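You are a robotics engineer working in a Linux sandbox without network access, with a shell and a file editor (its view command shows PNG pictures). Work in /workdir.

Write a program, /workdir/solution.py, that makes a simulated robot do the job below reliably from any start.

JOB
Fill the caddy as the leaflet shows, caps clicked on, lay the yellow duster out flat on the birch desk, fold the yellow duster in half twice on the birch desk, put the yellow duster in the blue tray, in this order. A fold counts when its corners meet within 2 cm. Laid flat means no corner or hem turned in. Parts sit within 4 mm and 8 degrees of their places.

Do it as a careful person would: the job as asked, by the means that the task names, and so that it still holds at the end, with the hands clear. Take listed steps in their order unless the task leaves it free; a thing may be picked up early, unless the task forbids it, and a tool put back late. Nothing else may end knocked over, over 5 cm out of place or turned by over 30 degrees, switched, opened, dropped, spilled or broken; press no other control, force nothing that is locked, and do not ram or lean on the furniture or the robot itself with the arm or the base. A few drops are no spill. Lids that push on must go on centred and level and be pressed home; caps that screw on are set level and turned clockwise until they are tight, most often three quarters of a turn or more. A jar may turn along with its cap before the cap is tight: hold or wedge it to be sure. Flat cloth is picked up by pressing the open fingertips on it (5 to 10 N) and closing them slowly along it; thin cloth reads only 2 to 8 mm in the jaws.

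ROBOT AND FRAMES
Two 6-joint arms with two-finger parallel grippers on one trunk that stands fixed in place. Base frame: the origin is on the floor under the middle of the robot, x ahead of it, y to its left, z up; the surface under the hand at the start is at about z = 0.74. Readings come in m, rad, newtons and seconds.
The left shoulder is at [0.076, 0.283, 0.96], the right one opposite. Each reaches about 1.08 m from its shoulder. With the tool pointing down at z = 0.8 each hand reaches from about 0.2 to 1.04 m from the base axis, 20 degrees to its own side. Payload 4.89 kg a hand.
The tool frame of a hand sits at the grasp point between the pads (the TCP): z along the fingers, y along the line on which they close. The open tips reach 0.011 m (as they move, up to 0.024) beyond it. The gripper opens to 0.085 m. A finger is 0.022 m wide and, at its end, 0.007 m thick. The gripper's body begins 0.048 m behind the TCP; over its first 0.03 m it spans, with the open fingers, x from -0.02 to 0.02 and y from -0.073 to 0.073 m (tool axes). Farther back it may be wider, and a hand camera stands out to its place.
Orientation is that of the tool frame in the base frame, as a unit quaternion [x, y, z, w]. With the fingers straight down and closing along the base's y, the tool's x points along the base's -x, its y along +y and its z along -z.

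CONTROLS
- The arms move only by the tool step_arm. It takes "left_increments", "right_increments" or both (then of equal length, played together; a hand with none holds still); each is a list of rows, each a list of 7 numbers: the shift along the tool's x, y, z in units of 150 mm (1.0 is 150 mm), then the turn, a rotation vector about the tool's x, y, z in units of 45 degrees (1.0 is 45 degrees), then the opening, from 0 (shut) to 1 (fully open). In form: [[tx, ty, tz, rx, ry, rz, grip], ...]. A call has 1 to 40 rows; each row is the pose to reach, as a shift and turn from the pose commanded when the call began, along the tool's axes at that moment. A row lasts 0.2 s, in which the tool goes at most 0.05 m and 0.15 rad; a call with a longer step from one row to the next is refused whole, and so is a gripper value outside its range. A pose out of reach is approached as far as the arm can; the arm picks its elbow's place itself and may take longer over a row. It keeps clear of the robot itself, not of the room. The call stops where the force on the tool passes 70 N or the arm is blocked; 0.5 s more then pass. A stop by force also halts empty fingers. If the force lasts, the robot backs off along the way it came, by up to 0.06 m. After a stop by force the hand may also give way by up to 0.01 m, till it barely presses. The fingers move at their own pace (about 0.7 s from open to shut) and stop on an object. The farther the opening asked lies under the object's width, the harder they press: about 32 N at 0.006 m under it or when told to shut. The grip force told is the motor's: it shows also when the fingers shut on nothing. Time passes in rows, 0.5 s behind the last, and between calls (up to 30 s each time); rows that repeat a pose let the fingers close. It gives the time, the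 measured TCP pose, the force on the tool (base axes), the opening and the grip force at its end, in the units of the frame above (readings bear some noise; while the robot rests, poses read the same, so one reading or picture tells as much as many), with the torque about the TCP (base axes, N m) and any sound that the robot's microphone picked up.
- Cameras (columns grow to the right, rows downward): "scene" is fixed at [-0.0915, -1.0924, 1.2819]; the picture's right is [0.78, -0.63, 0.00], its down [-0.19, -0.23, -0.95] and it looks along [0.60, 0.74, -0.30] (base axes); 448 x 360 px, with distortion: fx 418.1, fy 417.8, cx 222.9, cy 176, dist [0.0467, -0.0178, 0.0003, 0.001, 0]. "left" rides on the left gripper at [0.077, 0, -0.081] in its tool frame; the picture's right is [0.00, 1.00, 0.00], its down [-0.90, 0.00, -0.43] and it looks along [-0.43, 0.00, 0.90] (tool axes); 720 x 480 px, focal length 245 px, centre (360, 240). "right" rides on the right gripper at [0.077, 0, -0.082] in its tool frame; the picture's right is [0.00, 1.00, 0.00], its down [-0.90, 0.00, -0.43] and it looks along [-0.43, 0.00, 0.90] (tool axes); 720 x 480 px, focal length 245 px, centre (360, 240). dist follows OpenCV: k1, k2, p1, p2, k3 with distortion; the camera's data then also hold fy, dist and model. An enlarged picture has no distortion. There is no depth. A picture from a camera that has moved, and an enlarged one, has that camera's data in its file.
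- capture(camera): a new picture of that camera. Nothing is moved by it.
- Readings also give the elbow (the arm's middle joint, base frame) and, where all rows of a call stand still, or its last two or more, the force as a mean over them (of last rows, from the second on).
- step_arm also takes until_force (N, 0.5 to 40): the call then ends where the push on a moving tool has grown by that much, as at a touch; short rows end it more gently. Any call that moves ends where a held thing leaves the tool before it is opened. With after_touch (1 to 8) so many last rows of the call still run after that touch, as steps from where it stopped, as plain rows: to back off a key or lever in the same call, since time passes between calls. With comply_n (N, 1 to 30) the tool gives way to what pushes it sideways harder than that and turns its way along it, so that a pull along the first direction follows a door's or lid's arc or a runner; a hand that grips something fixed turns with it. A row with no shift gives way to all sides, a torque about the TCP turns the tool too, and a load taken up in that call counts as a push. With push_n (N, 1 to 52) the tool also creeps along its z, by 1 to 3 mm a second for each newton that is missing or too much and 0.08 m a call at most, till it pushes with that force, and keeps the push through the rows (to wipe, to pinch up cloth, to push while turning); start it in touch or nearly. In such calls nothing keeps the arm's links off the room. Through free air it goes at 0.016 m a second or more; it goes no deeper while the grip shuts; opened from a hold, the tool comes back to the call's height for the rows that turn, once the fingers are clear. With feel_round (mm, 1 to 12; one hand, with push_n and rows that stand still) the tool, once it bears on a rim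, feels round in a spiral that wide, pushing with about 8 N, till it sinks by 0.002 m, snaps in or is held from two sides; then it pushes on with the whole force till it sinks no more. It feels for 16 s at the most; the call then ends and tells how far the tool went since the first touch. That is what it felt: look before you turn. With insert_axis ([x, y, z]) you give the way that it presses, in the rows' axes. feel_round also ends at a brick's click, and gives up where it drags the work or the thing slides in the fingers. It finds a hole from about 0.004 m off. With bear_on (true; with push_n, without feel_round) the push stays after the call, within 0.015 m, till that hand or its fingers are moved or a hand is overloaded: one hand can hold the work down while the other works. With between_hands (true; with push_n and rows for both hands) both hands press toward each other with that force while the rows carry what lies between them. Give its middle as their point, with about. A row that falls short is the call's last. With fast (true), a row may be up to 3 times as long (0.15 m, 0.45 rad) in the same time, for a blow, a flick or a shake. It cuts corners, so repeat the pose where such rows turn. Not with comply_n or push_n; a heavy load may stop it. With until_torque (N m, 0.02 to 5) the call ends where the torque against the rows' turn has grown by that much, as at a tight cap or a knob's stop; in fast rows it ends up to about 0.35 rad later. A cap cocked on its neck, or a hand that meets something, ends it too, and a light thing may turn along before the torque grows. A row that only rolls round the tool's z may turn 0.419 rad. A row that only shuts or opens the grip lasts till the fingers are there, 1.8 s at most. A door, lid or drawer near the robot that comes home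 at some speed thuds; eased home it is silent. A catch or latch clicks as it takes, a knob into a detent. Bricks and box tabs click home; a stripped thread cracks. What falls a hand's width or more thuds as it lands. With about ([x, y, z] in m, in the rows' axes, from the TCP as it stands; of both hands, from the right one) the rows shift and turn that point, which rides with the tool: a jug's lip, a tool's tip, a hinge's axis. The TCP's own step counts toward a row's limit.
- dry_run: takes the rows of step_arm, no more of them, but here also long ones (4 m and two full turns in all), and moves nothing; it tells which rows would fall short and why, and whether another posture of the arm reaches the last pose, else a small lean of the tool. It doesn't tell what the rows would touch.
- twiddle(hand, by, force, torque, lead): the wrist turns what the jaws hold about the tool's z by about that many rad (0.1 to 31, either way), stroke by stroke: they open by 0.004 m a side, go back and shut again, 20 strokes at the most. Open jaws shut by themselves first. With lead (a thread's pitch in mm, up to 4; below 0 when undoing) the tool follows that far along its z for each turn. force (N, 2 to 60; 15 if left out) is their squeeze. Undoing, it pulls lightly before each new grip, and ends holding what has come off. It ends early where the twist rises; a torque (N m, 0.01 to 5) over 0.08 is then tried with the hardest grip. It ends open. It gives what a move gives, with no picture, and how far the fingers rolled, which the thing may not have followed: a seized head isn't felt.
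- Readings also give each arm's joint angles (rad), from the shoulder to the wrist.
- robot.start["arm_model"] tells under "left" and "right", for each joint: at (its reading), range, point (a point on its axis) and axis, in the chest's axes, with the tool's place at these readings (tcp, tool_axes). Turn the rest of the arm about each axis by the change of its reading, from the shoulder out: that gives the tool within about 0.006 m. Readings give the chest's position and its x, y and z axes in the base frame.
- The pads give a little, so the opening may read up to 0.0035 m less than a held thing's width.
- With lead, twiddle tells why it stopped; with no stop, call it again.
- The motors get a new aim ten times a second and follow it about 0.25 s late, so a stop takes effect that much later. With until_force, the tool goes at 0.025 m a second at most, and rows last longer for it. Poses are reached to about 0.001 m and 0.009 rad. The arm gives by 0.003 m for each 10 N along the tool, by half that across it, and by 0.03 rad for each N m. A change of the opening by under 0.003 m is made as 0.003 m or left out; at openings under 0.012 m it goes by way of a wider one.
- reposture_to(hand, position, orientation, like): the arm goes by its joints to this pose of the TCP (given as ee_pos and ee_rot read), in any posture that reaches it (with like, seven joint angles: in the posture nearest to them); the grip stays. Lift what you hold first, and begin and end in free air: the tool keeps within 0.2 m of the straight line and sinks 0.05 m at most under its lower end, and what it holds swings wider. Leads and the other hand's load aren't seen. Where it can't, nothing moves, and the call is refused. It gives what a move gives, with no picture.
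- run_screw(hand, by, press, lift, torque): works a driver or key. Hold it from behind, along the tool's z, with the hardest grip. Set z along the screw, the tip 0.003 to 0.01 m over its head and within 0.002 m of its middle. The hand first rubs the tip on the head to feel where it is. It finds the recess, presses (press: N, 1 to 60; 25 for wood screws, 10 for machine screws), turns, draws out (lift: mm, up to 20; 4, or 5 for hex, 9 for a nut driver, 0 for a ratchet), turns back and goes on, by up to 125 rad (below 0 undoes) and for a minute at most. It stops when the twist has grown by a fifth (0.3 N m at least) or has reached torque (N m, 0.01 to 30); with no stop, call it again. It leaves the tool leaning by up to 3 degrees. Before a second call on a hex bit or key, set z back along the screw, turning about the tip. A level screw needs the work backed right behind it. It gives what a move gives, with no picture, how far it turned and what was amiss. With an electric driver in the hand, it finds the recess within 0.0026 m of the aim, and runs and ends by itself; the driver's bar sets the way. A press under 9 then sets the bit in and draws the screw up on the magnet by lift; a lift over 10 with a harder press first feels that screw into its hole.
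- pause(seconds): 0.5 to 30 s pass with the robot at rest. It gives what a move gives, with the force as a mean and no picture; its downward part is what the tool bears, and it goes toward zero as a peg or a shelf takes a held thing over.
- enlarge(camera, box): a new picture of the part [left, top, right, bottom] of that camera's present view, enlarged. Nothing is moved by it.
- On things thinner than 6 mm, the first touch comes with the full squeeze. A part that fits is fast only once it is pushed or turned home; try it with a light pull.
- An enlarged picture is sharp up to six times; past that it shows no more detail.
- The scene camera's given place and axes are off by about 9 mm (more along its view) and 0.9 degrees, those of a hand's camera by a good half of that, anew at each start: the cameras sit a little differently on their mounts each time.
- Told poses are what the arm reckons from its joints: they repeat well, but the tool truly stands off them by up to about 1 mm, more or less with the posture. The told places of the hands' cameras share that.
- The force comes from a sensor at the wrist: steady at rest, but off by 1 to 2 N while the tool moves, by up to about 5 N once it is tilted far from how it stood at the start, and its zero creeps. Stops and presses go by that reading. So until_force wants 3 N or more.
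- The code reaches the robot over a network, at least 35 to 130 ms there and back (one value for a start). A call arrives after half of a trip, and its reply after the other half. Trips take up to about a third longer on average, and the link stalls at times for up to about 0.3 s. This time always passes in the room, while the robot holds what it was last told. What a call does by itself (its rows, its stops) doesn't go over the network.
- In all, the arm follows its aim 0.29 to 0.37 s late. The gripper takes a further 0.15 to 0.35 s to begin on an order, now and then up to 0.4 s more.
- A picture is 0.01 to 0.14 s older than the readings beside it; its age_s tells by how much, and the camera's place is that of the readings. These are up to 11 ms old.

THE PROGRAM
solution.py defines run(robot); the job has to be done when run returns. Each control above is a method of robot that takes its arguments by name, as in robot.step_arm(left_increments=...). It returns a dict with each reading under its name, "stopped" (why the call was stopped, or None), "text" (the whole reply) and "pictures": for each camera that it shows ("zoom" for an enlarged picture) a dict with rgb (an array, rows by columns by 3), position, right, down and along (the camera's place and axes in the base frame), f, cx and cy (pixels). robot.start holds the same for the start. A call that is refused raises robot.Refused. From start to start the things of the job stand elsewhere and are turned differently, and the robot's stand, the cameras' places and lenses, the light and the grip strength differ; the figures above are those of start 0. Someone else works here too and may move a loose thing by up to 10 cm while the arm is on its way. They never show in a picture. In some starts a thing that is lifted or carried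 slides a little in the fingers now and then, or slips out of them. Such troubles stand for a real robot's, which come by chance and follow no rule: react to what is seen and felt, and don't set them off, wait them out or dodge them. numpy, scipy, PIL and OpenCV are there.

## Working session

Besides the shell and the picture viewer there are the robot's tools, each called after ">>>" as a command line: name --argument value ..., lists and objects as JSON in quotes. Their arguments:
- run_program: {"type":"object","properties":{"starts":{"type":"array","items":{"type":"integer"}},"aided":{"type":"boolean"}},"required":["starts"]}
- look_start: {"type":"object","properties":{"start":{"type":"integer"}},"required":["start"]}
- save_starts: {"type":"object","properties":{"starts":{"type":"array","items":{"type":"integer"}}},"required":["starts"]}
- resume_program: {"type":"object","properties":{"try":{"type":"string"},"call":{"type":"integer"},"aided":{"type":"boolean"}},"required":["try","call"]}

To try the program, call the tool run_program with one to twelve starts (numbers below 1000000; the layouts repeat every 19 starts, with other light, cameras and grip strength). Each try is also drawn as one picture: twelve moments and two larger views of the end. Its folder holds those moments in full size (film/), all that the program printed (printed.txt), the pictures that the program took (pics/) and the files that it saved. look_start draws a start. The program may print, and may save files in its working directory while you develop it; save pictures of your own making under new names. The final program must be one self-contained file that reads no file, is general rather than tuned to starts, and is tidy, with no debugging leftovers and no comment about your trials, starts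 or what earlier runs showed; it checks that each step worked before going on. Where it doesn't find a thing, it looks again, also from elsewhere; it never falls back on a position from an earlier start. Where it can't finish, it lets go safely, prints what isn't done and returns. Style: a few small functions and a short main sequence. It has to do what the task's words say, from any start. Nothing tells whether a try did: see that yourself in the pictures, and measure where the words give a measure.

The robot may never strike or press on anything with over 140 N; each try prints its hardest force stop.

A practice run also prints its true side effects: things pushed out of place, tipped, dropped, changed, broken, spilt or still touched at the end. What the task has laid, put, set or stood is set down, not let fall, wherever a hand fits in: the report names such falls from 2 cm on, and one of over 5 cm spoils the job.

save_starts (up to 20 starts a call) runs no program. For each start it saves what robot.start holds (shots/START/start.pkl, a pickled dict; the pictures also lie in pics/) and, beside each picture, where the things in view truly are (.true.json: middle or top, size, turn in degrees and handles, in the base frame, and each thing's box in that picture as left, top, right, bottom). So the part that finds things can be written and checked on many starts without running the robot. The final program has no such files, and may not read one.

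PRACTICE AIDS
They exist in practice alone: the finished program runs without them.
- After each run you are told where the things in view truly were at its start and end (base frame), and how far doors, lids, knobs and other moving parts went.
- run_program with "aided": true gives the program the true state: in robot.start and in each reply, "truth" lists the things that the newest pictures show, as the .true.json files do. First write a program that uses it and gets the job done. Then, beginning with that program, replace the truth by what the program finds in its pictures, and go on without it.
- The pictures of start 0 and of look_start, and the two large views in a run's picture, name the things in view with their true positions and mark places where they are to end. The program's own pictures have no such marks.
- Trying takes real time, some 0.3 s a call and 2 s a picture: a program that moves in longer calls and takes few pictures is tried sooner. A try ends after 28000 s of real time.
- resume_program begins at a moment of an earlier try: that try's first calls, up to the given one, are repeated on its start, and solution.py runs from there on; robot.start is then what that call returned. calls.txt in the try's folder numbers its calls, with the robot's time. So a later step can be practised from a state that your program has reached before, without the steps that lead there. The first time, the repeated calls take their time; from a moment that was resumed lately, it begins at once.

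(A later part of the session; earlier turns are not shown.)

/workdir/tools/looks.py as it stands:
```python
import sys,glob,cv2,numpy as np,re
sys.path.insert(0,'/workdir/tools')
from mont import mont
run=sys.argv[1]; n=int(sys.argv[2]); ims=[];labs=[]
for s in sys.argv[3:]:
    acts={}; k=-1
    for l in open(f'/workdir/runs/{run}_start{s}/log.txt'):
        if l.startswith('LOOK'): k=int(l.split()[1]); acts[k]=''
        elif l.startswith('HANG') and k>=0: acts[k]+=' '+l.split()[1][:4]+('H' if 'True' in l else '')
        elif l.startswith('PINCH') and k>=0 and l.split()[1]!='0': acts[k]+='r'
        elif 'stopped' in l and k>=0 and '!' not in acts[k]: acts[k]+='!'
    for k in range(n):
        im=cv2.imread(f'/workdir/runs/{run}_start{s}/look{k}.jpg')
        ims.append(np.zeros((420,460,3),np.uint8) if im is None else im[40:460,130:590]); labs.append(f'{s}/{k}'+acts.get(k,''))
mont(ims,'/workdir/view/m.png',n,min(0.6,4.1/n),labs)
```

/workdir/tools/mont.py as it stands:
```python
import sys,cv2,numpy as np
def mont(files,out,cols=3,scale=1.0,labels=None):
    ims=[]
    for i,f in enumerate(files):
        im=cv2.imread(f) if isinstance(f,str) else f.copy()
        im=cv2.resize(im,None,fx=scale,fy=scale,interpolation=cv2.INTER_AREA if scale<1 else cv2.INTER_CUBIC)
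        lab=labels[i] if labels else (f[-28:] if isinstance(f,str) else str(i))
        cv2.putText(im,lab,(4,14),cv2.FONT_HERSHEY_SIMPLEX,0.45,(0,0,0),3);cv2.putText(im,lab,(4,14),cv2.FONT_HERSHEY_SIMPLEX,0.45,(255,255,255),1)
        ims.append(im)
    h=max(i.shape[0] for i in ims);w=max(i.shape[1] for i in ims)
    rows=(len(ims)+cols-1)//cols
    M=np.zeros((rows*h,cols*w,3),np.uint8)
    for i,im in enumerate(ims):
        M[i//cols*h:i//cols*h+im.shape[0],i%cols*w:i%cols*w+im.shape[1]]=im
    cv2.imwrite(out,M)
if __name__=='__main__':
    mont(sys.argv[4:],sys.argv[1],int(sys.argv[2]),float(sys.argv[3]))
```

View /workdir/view/m.png

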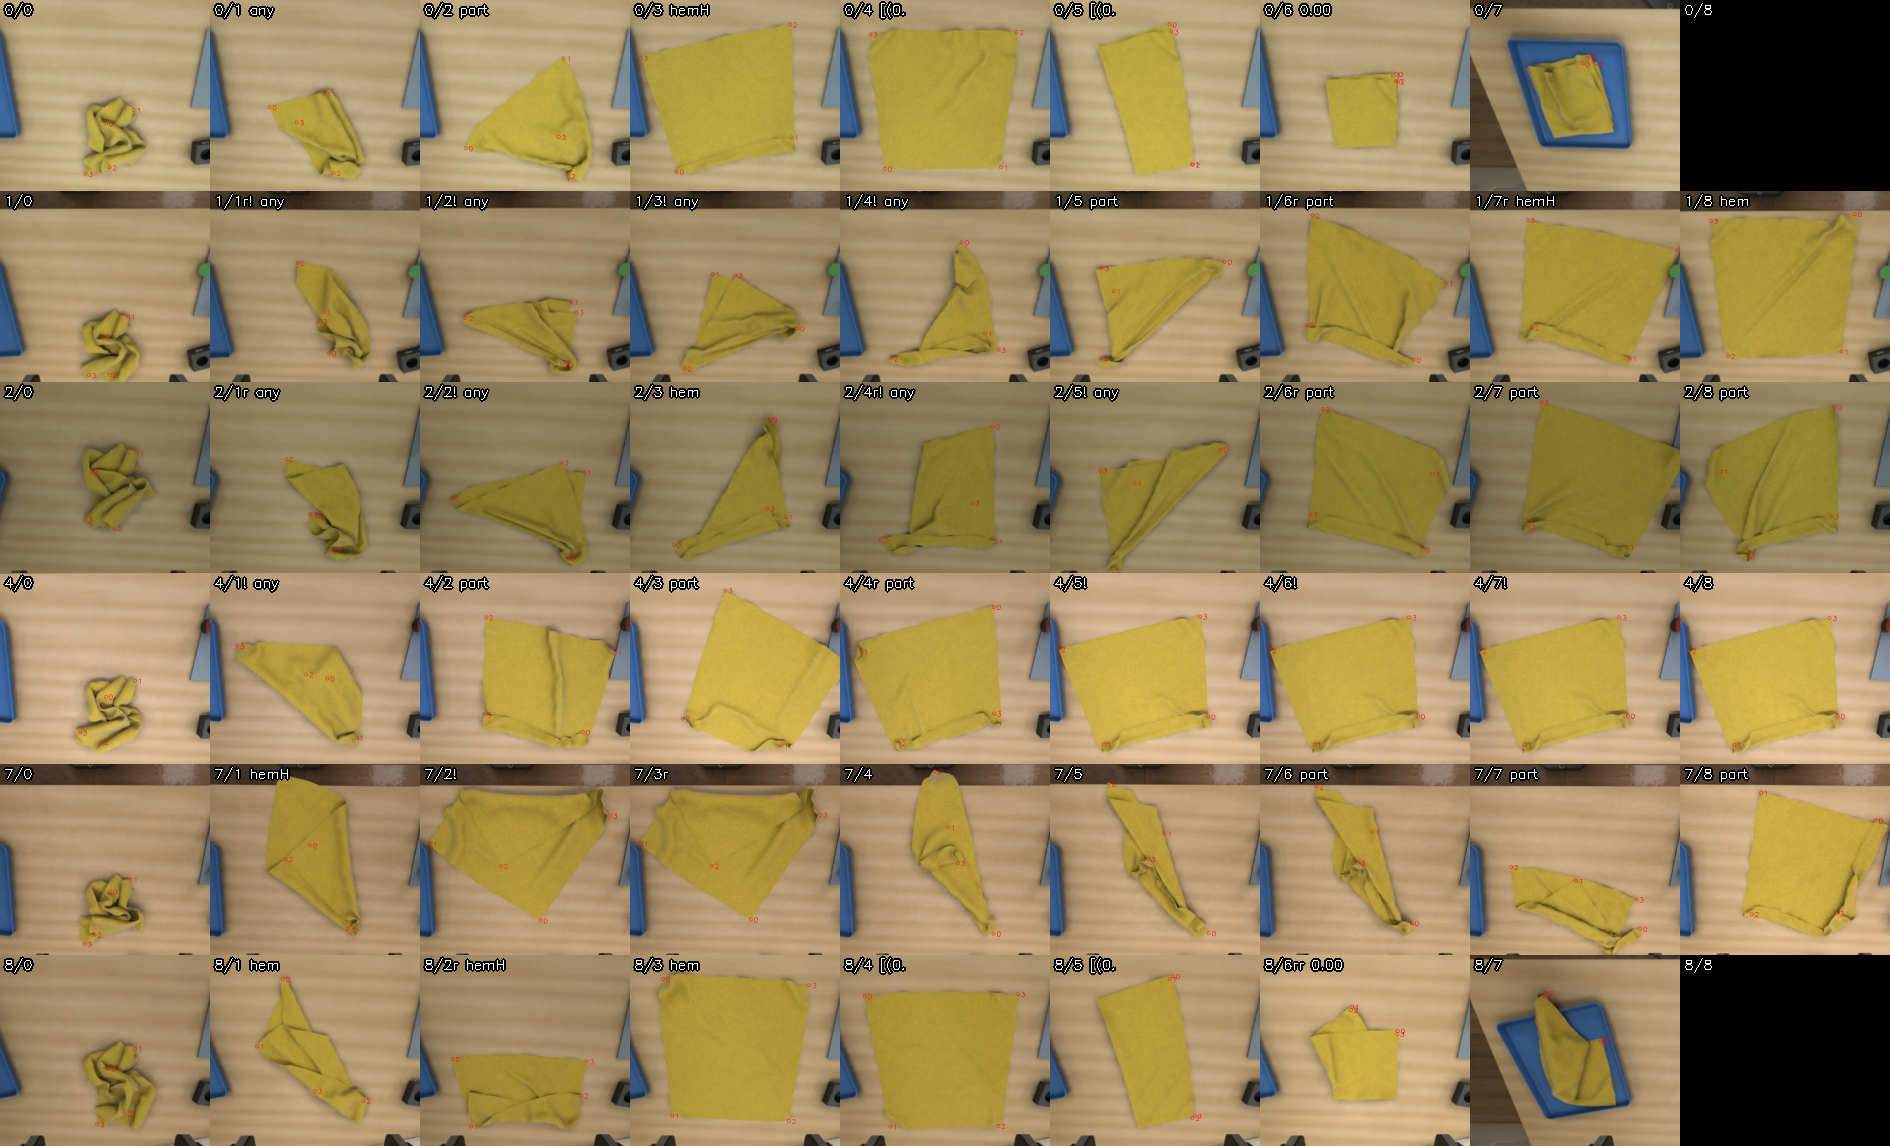

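```bash
cd /workdir && python3 tools/looks.py 015 9 10 11 12 13 16 17 2>/dev/null; for s in 4 7; do grep -B3 "70 N\|passed" runs/015_start$s/log.txt | cut -c1-230 | head -5; done; echo; tail -32 runs/015_start12/log.txt | grep -v "^sheet\|tips" | cut -c1-190 | head -22; grep -h GAPS runs/015_start*/log.txt
```

```text
  pair 3.49 hem [0.574, -0.123] [0.513, 0.168]
  #67 t=148.2 re=665 l n=7 aim=[0.513, 0.168, 0.89, 0.0, 0.0, 0.996, 0.04] d=[1.0, -0.1, -2.8] F=[0.1, -1.0, 0.0] op=0.0408 gf=0.1 
  #67 t=148.2 re=665 r n=7 aim=[0.574, -0.123, 0.89, 0.0, 0.0, -0.585, 0.04] d=[-0.3, 0.5, -3.3] F=[-0.4, 0.1, 0.9] op=0.04 gf=0.1 
  #68 t=149.6 re=669 l n=3 aim=[0.513, 0.168, 0.769, 0.0, 0.0, 0.996, 0.04] d=[0.0, -0.1, 12.9] F=[-0.7, -0.2, -0.7] op=0.0408 gf=0.2 ['stops so far: 1, the hardest at 70 N', 'stopped in row 3 (right hand): the force on the tool p
  #68 t=149.6 re=669 r n=3 aim=[0.574, -0.123, 0.769, 0.0, 0.0, -0.585, 0.04] d=[0.9, 0.4, 15.3] F=[-2.9, 1.1, 6.0] op=0.0404 gf=1.2 ['stops so far: 1, the hardest at 70 N', 'stopped in row 3 (right hand): the force on the tool pa
  pair 4.22 hem [0.74, 0.098] [0.57, -0.137]
  #36 t=70.7 re=251 l n=10 aim=[0.74, 0.098, 0.89, 0.0, 0.0, -1.32, 0.04] d=[-0.7, -0.2, -3.8] F=[-0.1, 1.1, 0.4] op=0.04 gf=0.2 
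  #36 t=70.7 re=251 r n=10 aim=[0.57, -0.137, 0.89, 0.0, 0.0, -0.009, 0.04] d=[-0.4, -1.5, -4.4] F=[0.7, -0.8, -0.2] op=0.0403 gf=0.0 
  #37 t=72.2 re=255 l n=3 aim=[0.74, 0.098, 0.769, 0.0, 0.0, -1.32, 0.04] d=[-1.6, -0.8, 13.9] F=[0.1, 0.2, -0.2] op=0.04 gf=0.0 ['stops so far: 1, the hardest at 70 N', 'stopped in row 3 (right hand): the force on the tool passed
  #37 t=72.2 re=255 r n=3 aim=[0.57, -0.137, 0.769, 0.0, 0.0, -0.009, 0.04] d=[0.4, -1.0, 15.5] F=[-0.8, 0.0, 4.1] op=0.0403 gf=0.1 ['stops so far: 1, the hardest at 70 N', 'stopped in row 3 (right hand): the force on the tool pas

  #31 t=55.3 re=200 r n=19 aim=[0.35, 0.03, 1.13, 0.0, -0.0, 0.072, 0.0] d=[30.3, -5.1, -4.9] F=[0.3, -0.1, 0.2] op=0.0008 gf=0.0 ['stopped in row 16 (right hand): the held thing left the to
  #32 t=60.2 re=227 l n=21 aim=[0.35, 0.303, 1.13, 0.0, -0.0, -1.44, 0.0] d=[-0.7, -0.0, 0.3] F=[0.4, -0.2, -0.4] op=0.0028 gf=23.7 
  #32 t=60.2 re=227 r n=21 aim=[0.35, -0.031, 1.13, 0.0, -0.0, 0.072, 0.0] d=[0.2, -0.1, 0.3] F=[0.3, 0.3, 0.1] op=0.0008 gf=0.1 
HANG any False 0.327 [(0.0028, 23.7, [0.4, -0.2, -0.4]), (0.0008, 0.1, [0.3, 0.3, 0.1])] [[0.355, 0.278, 0.736], [0.308, 0.381, 0.834], [0.356, 0.345, 1.054], [0.384, 0.308, 0.864]]
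  #33 t=64.1 re=273 l n=15 aim=[0.828, 0.231, 0.771, 0.0, -0.0, -1.923, 0.0] d=[-0.8, -0.7, 1.0] F=[-0.7, 0.1, 2.9] op=0.0028 gf=24.0 
  #33 t=64.1 re=273 r n=15 aim=[0.676, -0.059, 0.771, 0.0, -0.0, -0.411, 0.0] d=[-0.5, -0.1, -0.7] F=[-0.1, 0.0, 1.1] op=0.0008 gf=0.1 
  #34 t=66.6 re=291 l n=9 aim=[0.856, 0.221, 0.89, 0.0, 0.0, -1.923, 0.04] d=[-0.6, 0.0, -0.8] F=[-0.1, 0.4, 0.1] op=0.0408 gf=0.0 
  #34 t=66.6 re=291 r n=9 aim=[0.664, -0.087, 0.89, 0.0, 0.0, -0.411, 0.04] d=[0.0, 0.5, -0.4] F=[-0.4, 0.1, 1.1] op=0.0404 gf=0.1 
  #35 t=70.3 re=297 l n=15 aim=[0.63, 0.086, 1.14, 0.0, 0.0, 0.0, 0.085] d=[0.0, 0.5, -0.1] F=[0.2, 0.0, 0.0] op=0.0848 gf=0.0 
  #35 t=70.3 re=297 r n=15 aim=[0.5, -0.314, 1.0, 0.0, 0.0, 0.0, 0.04] d=[0.6, -0.0, 0.3] F=[0.2, 0.4, 0.5] op=0.0404 gf=0.1 
LOOK 2 call 36 t 70.3 (0.31, 0.775, [[0.474, 0.235, 0.741], [0.568, 0.327, 0.748], [0.803, 0.274, 0.744], [0.604, 0.264, 0.741]])
  #37 t=73.3 re=303 l n=11 aim=[0.51, 0.24, 0.89, 0.0, 0.0, -1.46, 0.04] d=[0.2, -0.1, -0.5] F=[0.1, 0.0, -0.2] op=0.0396 gf=0.1 
  #38 t=74.7 re=308 l n=3 aim=[0.51, 0.24, 0.77, 0.0, 0.0, -1.46, 0.04] d=[-0.5, -0.1, 0.3] F=[0.6, 0.6, -0.2] op=0.0396 gf=0.0 
  #39 t=78.4 re=335 l n=12 aim=[0.53, 0.242, 0.77, 0.0, 0.0, -1.46, 0.0] d=[-0.7, -0.2, -4.1] F=[-2.5, 1.1, 13.7] op=0.0004 gf=23.6 
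  #40 t=79.3 re=345 l n=1 aim=[0.53, 0.242, 0.772, 0.0, -0.006, -1.458, 0.0] d=[-0.2, 0.2, -3.6] F=[0.1, 0.0, -0.4] op=0.0004 gf=23.4 
PINCH 0 [('l', 0.0004, 23.4)]
  #41 t=81.2 re=358 l n=2 aim=[0.516, 0.241, 0.77, 0.0, 0.0, -1.46, 0.048] d=[-0.0, -0.0, -2.9] F=[0.3, 0.2, 0.2] op=0.0484 gf=0.1 
  #42 t=84.3 re=381 l n=12 aim=[0.54, 0.244, 0.77, 0.0, 0.0, -1.46, 0.0] d=[-0.1, -0.2, -3.5] F=[-2.5, -0.2, 7.4] op=0.0016 gf=14.3 
  #43 t=85.2 re=391 l n=1 aim=[0.54, 0.243, 0.772, -0.002, 0.01, -1.46, 0.0] d=[-0.1, 0.1, -4.1] F=[-0.3, 0.4, -0.1] op=0.0012 gf=14.5 
PINCH 1 [('l', 0.0012, 14.5)]
  #44 t=89.5 re=432 l n=33 aim=[0.8, 0.206, 0.778, 0.0, 0.0, 0.0, 0.0] d=[-451.9, -229.0, 260.8] F=[-0.4, -0.1, 0.3] op=0.0 gf=6.8 ['stopped in row 19 (left hand): the held thing left the to
  #45 t=93.2 re=441 l n=10 aim=[0.348, -0.023, 0.89, -0.002, 0.0, -0.002, 0.04] d=[0.1, 0.3, 0.6] F=[-0.2, 0.1, -0.4] op=0.04 gf=0.0 
GAPS flat [353, 340, 327, 346, 490, 475] 0.97 0.753 [[0.818, -0.049, 0.741], [0.809, 0.304, 0.746], [0.469, 0.295, 0.741], [0.472, -0.032, 0.741]]
GAPS one [354, 3, 342, 13, 356, 341] 0.5 0.753 [[0.457, 0.17, 0.744], [0.803, 0.248, 0.741], [0.804, 0.251, 0.742], [0.47, 0.174, 0.743]]
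GAPS two [7, 17, 7, 16, 17, 15] 0.26 0.76 [[0.555, 0.213, 0.744], [0.558, 0.207, 0.741], [0.571, 0.219, 0.741], [0.571, 0.214, 0.747]]
GAPS tray [9, 22, 31, 28, 19, 26] 0.25 0.784 [[0.486, -0.174, 0.748], [0.49, -0.182, 0.745], [0.501, -0.162, 0.747], [0.502, -0.184, 0.769]]
GAPS flat [341, 335, 345, 347, 485, 481] 0.98 0.753 [[0.493, -0.11, 0.747], [0.834, -0.1, 0.742], [0.835, 0.235, 0.741], [0.49, 0.237, 0.742]]
GAPS one [7, 352, 9, 349, 354, 346] 0.5 0.755 [[0.458, 0.11, 0.744], [0.462, 0.104, 0.741], [0.805, 0.183, 0.746], [0.798, 0.189, 0.746]]
GAPS two [120, 9, 125, 7, 122, 124] 0.3 0.77 [[0.567, 0.152, 0.744], [0.517, 0.042, 0.748], [0.522, 0.038, 0.741], [0.574, 0.152, 0.741]]
GAPS tray [134, 32, 144, 8, 145, 134] 0.27 0.797 [[0.561, -0.226, 0.75], [0.47, -0.321, 0.777], [0.461, -0.331, 0.747], [0.556, -0.222, 0.745]]
```

View /workdir/view/m.png

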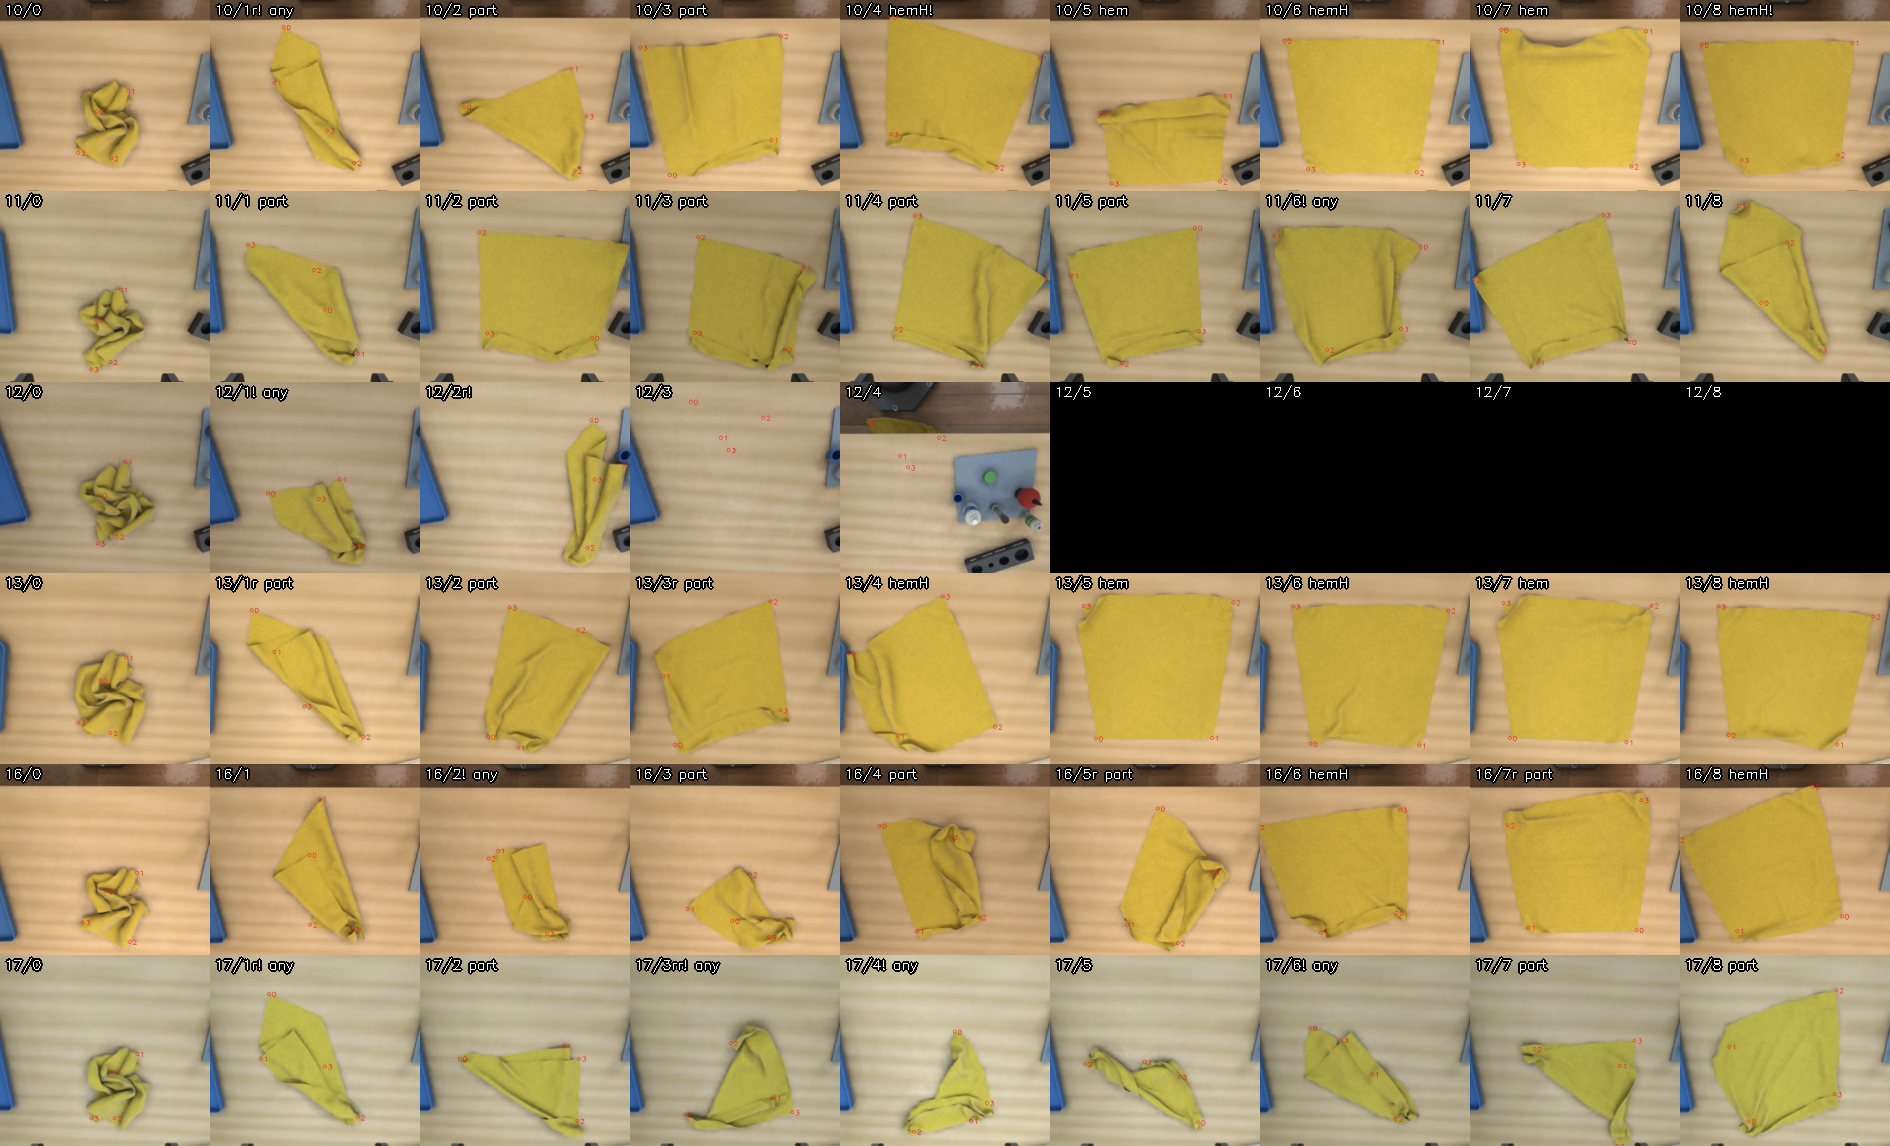

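```bash
cd /workdir && for f in runs/009_start*/log.txt runs/015_start*/log.txt; do awk -v f=$f '/^PINCH/{p=p" "$0; if($2==0)p=$0} /left the t/{ if(last!=$1){print substr(f,6,12), p; print "     ", substr($0,1,135); getline; print "     ", substr($0,1,135)} last=$1}' $f; done; grep -h "left the t" runs/015_start12/log.txt | head -1 | cut -c130-400; grep -h "^PINCH" runs/015_start*/log.txt | python3 -c "
import sys,collections
c=collections.defaultdict(int)
for l in sys.stdin:
    _,a,r=l.split(' ',2); r=eval(r)
    for h,o,g in r: c[(a,min(5,round(o*1000/0.8)))]+=1
print(sorted(c.items()))"; sed -n '/^LOOK 5/,/^LOOK 6/p' runs/015_start8/log.txt | grep -v "  #" | cut -c1-250;  sed -n '/^LOOK 6/,$p' runs/015_start0/log.txt | grep -v "  #" | cut -c1-250
```

```text
009_start17/ PINCH 0 [('l', 0.002, 27.9), ('r', 0.0, 18.4)]
        #60 t=127.4 re=741 r n=1 aim=[0.767, -0.121, 0.772, -0.002, 0.006, 0.046, 0.0] d=[-0.1, 0.1, -3.8] F=[-0.4, 0.6, 0.2] op=0.0 gf=0.1 [
      PINCH 1 [('r', 0.0, 0.1)]
009_start2/l PINCH 0 [('l', 0.0024, 9.9), ('r', 0.0024, 8.0)]
        #55 t=116.2 re=707 l n=15 aim=[0.736, 0.167, 0.771, 0.0, 0.0, 1.017, 0.0] d=[0.0, -0.4, -3.7] F=[-0.1, 0.4, 0.6] op=0.0024 gf=10.8 ['
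        #55 t=116.2 re=707 r n=15 aim=[0.812, -0.077, 0.771, 0.0, 0.0, 2.057, 0.0] d=[-0.5, 0.2, -4.5] F=[-0.6, -0.6, -0.2] op=0.0 gf=0.1 ['s
015_start10/ PINCH 0 [('l', 0.0025, 39.8), ('r', 0.002, 4.8)]
        #63 t=135.8 re=677 l n=13 aim=[0.497, 0.119, 0.771, 0.0, -0.0, 0.818, 0.0] d=[119.4, -0.3, 67.3] F=[-0.2, -0.3, 0.4] op=0.0025 gf=39.
        #63 t=135.8 re=677 r n=13 aim=[0.497, -0.155, 0.771, 0.0, -0.0, -0.698, 0.0] d=[119.7, -0.7, 68.2] F=[-0.1, -0.2, 0.2] op=0.0008 gf=0
015_start10/ PINCH 0 [('l', 0.0025, 39.2), ('r', 0.0011, 40.2)]
        #99 t=221.5 re=990 l n=13 aim=[0.497, 0.117, 0.771, 0.0, -0.0, 0.827, 0.0] d=[73.3, 0.3, 32.5] F=[0.1, -0.2, 0.5] op=0.0025 gf=39.9 [
        #99 t=221.5 re=990 r n=13 aim=[0.497, -0.153, 0.771, 0.0, -0.0, -0.707, 0.0] d=[74.4, 0.1, 32.9] F=[-0.4, -0.4, 0.6] op=0.0 gf=32.9 [
015_start12/ PINCH 0 [('l', 0.004, 2.5), ('r', 0.0016, 2.0)]
        #31 t=55.3 re=200 l n=19 aim=[0.35, 0.242, 1.13, 0.0, -0.0, -1.44, 0.0] d=[47.5, -5.3, -1.1] F=[0.2, 0.2, -0.8] op=0.0028 gf=23.6 ['s
        #31 t=55.3 re=200 r n=19 aim=[0.35, 0.03, 1.13, 0.0, -0.0, 0.072, 0.0] d=[30.3, -5.1, -4.9] F=[0.3, -0.1, 0.2] op=0.0008 gf=0.0 ['sto
015_start12/ PINCH 0 [('l', 0.0004, 23.4)] PINCH 1 [('l', 0.0012, 14.5)]
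        #44 t=89.5 re=432 l n=33 aim=[0.8, 0.206, 0.778, 0.0, 0.0, 0.0, 0.0] d=[-451.9, -229.0, 260.8] F=[-0.4, -0.1, 0.3] op=0.0 gf=6.8 ['st
        #45 t=93.2 re=441 l n=10 aim=[0.348, -0.023, 0.89, -0.002, 0.0, -0.002, 0.04] d=[0.1, 0.3, 0.6] F=[-0.2, 0.1, -0.4] op=0.04 gf=0.0 
.6 ['stopped in row 16 (right hand): the held thing left the tool; the commanded pose is now the measured one']
[(('0', 0), 17), (('0', 1), 5), (('0', 2), 27), (('0', 3), 59), (('0', 4), 30), (('0', 5), 27), (('1', 0), 1), (('1', 1), 1), (('1', 2), 6), (('1', 3), 9), (('1', 4), 1), (('1', 5), 1), (('2', 4), 1), (('2', 5), 1)]
LOOK 5 call 66 t 151.3 (0.5, 0.755, [[0.458, 0.11, 0.744], [0.462, 0.104, 0.741], [0.805, 0.183, 0.746], [0.798, 0.189, 0.746]])
sheet [0.357, 0.179, 0.349, 0.176] [0.002, 0.001, 0.007, 0.009] 1.017 [[0.5, -0.056], [0.84, 0.021], [0.801, 0.193], [0.453, 0.116]]
True
GAPS one [7, 352, 9, 349, 354, 346] 0.5 0.755 [[0.458, 0.11, 0.744], [0.462, 0.104, 0.741], [0.805, 0.183, 0.746], [0.798, 0.189, 0.746]]
PINCH 0 [('l', 0.0024, 29.7), ('r', 0.0053, 3.0)]
HANG [(0.0024, 29.9, [0.1, 0.1, -0.3]), (0.0053, 3.4, [-0.3, -0.7, 0.4])] [[0.355, 0.152, 0.781], [0.343, 0.048, 0.731], [0.367, 0.069, 0.731], [0.362, 0.147, 0.783]]
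LAID [[0.567, 0.152, 0.744], [0.518, 0.041, 0.748], [0.522, 0.038, 0.742], [0.574, 0.152, 0.741]]
LOOK 6 call 75 t 183.5 (0.3, 0.77, [[0.567, 0.152, 0.744], [0.517, 0.042, 0.748], [0.522, 0.038, 0.741], [0.574, 0.152, 0.741]])
LOOK 6 call 73 t 183.5 (0.26, 0.76, [[0.555, 0.213, 0.744], [0.558, 0.207, 0.741], [0.571, 0.219, 0.741], [0.571, 0.214, 0.747]])
sheet [0.19, 0.178, 0.18, 0.175] [0.003, 0.002, 0.002, 0.006] 1.063 [[0.566, 0.041], [0.746, 0.053], [0.741, 0.228], [0.552, 0.219]]
False
GAPS two [7, 17, 7, 16, 17, 15] 0.26 0.76 [[0.555, 0.213, 0.744], [0.558, 0.207, 0.741], [0.571, 0.219, 0.741], [0.571, 0.214, 0.747]]
TRAY [0.583, -0.221] [0.256, 0.253] 88.7351303100586 None
PINCH 0 [('r', 0.0029, 8.9)]
HANG 0.0029 [[0.444, -0.162, 0.759], [0.45, -0.163, 0.761], [0.437, -0.16, 0.758], [0.42, -0.208, 0.758]]
TRAY [0.584, -0.22] [0.256, 0.253] 88.8014907836914 None
GAPS tray [9, 22, 31, 28, 19, 26] 0.25 0.784 [[0.486, -0.174, 0.748], [0.49, -0.182, 0.745], [0.501, -0.162, 0.747], [0.502, -0.184, 0.769]]
sheet [0.187, 0.164, 0.172, 0.175] [0.002, 0.004, 0.006, 0.012] 0.986 [[0.509, -0.325], [0.681, -0.315], [0.667, -0.14], [0.482, -0.163]]
True
```

```bash
cd /workdir; ls; ls src tools; wc -l src/*; cat src/a_head.py src/dev.py src/b_view.py
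```

```text
__pycache__
old
pics
runs
shots
solution.py
src
start0
tools
view
src:
a_head.py
b_view.py
c_models.py
d_arms.py
dev.py
e_survey.py
g_cloth.py
x1.py
x2.py

tools:
build.sh
common.py
fitcaddy.py
fitparts.py
last.py
layouts.py
looks.py
mont.py
mounts.pkl
t_find.py
t_plan.py
truth.py
vis.py
   38 src/a_head.py
   80 src/b_view.py
  288 src/c_models.py
  118 src/d_arms.py
   33 src/dev.py
   50 src/e_survey.py
  334 src/g_cloth.py
   11 src/x1.py
   12 src/x2.py
  964 total
"""Fill the cleaning caddy, then lay the duster flat, fold it twice and put it in the tray."""
from dataclasses import dataclass

import cv2
import numpy as np
from scipy import ndimage
from scipy.optimize import least_squares
from scipy.spatial.transform import Rotation

DESK = 0.74
UP = np.array([0.0, 0.0, 1.0])
RANDOM = np.random.default_rng(0)


class Trouble(Exception):
    """A step that could not be done."""


def norm(v):
    return np.linalg.norm(v, axis=-1)


def unit(v):
    return v / (norm(v)[..., None] + 1e-12)


def heading(v):
    return np.arctan2(v[1], v[0])


def towards(angle):
    return np.array([np.cos(angle), np.sin(angle), 0.0])


def wrap(angle):
    return (angle + np.pi) % (2 * np.pi) - np.pi


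import time, pickle, builtins
LOG = open('log.txt', 'w'); TRUTH = []; T0 = time.time(); CALLS = [0]; SEEN = [-1]
def log(*a): builtins.print(' '.join(map(str, a)).replace('np.float64', '').replace('np.float32', ''), file=LOG, flush=True)
def r3(v, k=3): return np.round(np.asarray(v, float), k).tolist()
def note(arms, hand, n, q, m):
    r = arms.now; TRUTH[:] = r.get('truth', TRUTH)
    extra = [l[:160] for l in r['text'].split('\n') if not l.startswith(('t:', 'left_', 'right_', 'chest', 'left joints', 'right joints'))]
    log(f"  #{CALLS[0]} t={r['t']} re={time.time()-T0:.0f} {hand[0]} n={n} aim={r3(q)} d={r3((m-q)[:3]*1000,1)} F={r[hand+'_contact_force']} op={r[hand+'_opening']} gf={r[hand+'_grasp_force']}", extra or '')
def true(name):
    for t in TRUTH:
        if t['name'] == name and 'centre' in t: return t
class Counted:
    def __init__(s, robot): s.r = robot; s.start = robot.start; s.Refused = robot.Refused; TRUTH[:] = robot.start.get('truth', [])
    def __getattr__(s, k):
        def f(**kw):
            CALLS[0] += 1; return getattr(s.r, k)(**kw)
        return f
def snap(view, tag, marks=(), lines=()):
    im = np.clip(view.rgb[:, :, ::-1], 0, 255).astype(np.uint8).copy(); d = true('yellow duster')
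    if d and 'own_corners' in d:
        for i, c in enumerate(d['own_corners']):
            u = view.project(np.array(c)).astype(int); cv2.circle(im, tuple(u), 4, (0, 0, 255), 1); cv2.putText(im, str(i), tuple(u + 6), 0, 0.5, (0, 0, 255), 1)
    for a, b in lines: cv2.line(im, tuple(view.project(a).astype(int)), tuple(view.project(b).astype(int)), (255, 0, 0), 2)
    for p in marks: cv2.circle(im, tuple(view.project(p).astype(int)), 0, (0, 255, 255), -1)
    cv2.imwrite(f'{tag}.jpg', im)


def gaps(tag):
    d = true('yellow duster')
    if d:
        c = np.array(d['own_corners']); log('GAPS', tag, [int(1000 * np.linalg.norm(c[i] - c[j])) for i, j in ((0, 1), (1, 2), (2, 3), (3, 0), (0, 2), (1, 3))], d['lies_open'], d['top_z'], d['own_corners'])


# ---------------------------------------------------------------- pictures

class View:
    """A picture of the left hand's camera. Its mount error and the desk's colour are shared."""
    mount = np.zeros(6)
    birch = np.ones(3)

    def __init__(self, picture):
        self.rgb = cv2.GaussianBlur(picture["rgb"].astype(np.float32), (0, 0), 0.9)
        self.told_eye = np.array(picture["position"])
        self.told_axes = np.array([picture[k] for k in ("right", "down", "along")])
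        self.f, self.centre = picture["f"], np.array([picture["cx"], picture["cy"]])
        self.masks = {}

    @property
    def eye(self):
        return self.told_eye + View.mount[:3] @ self.told_axes

    @property
    def axes(self):
        return Rotation.from_rotvec(View.mount[3:]).as_matrix().T @ self.told_axes

    def project(self, points):
        seen = (points - self.eye) @ self.axes.T
        return self.centre + self.f * seen[..., :2] / np.maximum(seen[..., 2:], 1e-3)

    def on_plane(self, pixels, z):
        rays = np.c_[(pixels - self.centre) / self.f, np.ones(len(pixels))] @ self.axes
        return self.eye + rays * ((z - self.eye[2]) / np.minimum(rays[:, 2], -1e-3))[:, None]

    def mask(self, colour):
        if not self.masks:
            red, green, blue = np.log((self.rgb + 4) / (View.birch + 4)).transpose(2, 0, 1)
            for name, mask in colours(red - green, blue - green, green).items():
                self.masks[name] = cv2.morphologyEx(mask.astype(np.float32), cv2.MORPH_OPEN, np.ones((3, 3)))
        return self.masks[colour]

    def colours_at(self, points):
        return self.rgb[tuple(np.clip(self.project(points)[:, ::-1].astype(int), 0, np.array(self.rgb.shape[:2]) - 1).T)]

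    def shows(self, colour, points):
        """1 where the points have this colour, 0 where they have another, 0.5 where they can't be seen."""
        mask, pixels = self.mask(colour), self.project(points)
        inside = ((pixels >= 0) & (pixels < mask.shape[::-1])).all(-1)
        column, row = np.moveaxis(np.where(inside[..., None], pixels, 0).astype(int), -1, 0)
        return np.where(inside, mask[row, column], 0.5)

    def explain(self, hull, colours):
        """Take a thing's pixels out of these colours' masks, so that nothing else is seen in them."""
        for colour in colours:
            cv2.fillConvexPoly(self.mask(colour), cv2.convexHull(self.project(hull).astype(np.int32)), 0.5)

    def edges(self, pixels, normals, reach):
        """The strongest edge near each pixel along its normal, and how clear it is (0 to 1)."""
        steps = np.linspace(-reach, reach, 41)
        places = (pixels[:, None] + normals[:, None] * steps[:, None] - 0.5).astype(np.float32)
        strip = cv2.remap(self.rgb, places[..., 0], places[..., 1], cv2.INTER_LINEAR, borderValue=(np.nan,) * 3)
        slope = np.nan_to_num(norm(ndimage.gaussian_filter1d(strip, max(1, 20 / reach), axis=1, order=1))) * 20 / reach
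        peak = (slope[:, 1:-1] >= slope[:, :-2]) & (slope[:, 1:-1] >= slope[:, 2:])
        best = (peak * (np.sqrt(slope) * np.exp(-(steps / reach) ** 2))[:, 1:-1]).argmax(1) + 1
        before, at, after = (slope[np.arange(len(best)), best + k] for k in (-1, 0, 1))
        between = np.clip(0.5 * (before - after) / np.minimum(before - 2 * at + after, -1e-6), -1, 1)
        return pixels + normals * (steps[best] + between * reach / 20)[:, None], np.clip(at / 4 - 0.25, 0, 1) * peak.any(1)


def colours(warm, cool, light):
    """Colour masks from log ratios to the desk: red to green, blue to green, and green itself."""
    return {
        "birch": (abs(warm) < 0.12) & (abs(cool) < 0.13) & (light > -0.6),
        "clutter": (cool > 0.13) | (abs(warm) > 0.3),
        "yellow": (-cool - 1.5 * warm > 0.24) & (abs(warm) < 0.25) & (cool < -0.2) & (light > -2.3),
        "red": warm > 0.42,
        "green": (warm < -0.27) & (cool < 0.08),
        "blue": (warm < -0.33) & (cool > 0.42),
        "white": (warm > -0.21) & (warm < -0.05) & (cool > 0.05) & (cool < 0.28) & (light > -0.55),
        "brown": (warm > -0.04) & (warm < 0.16) & (abs(cool) < 0.14) & (light < -0.33),
        "dark": (warm > -0.23) & (warm < 0.05) & (cool > 0.1) & (cool < 0.36) & (light < -0.38),
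    }
```

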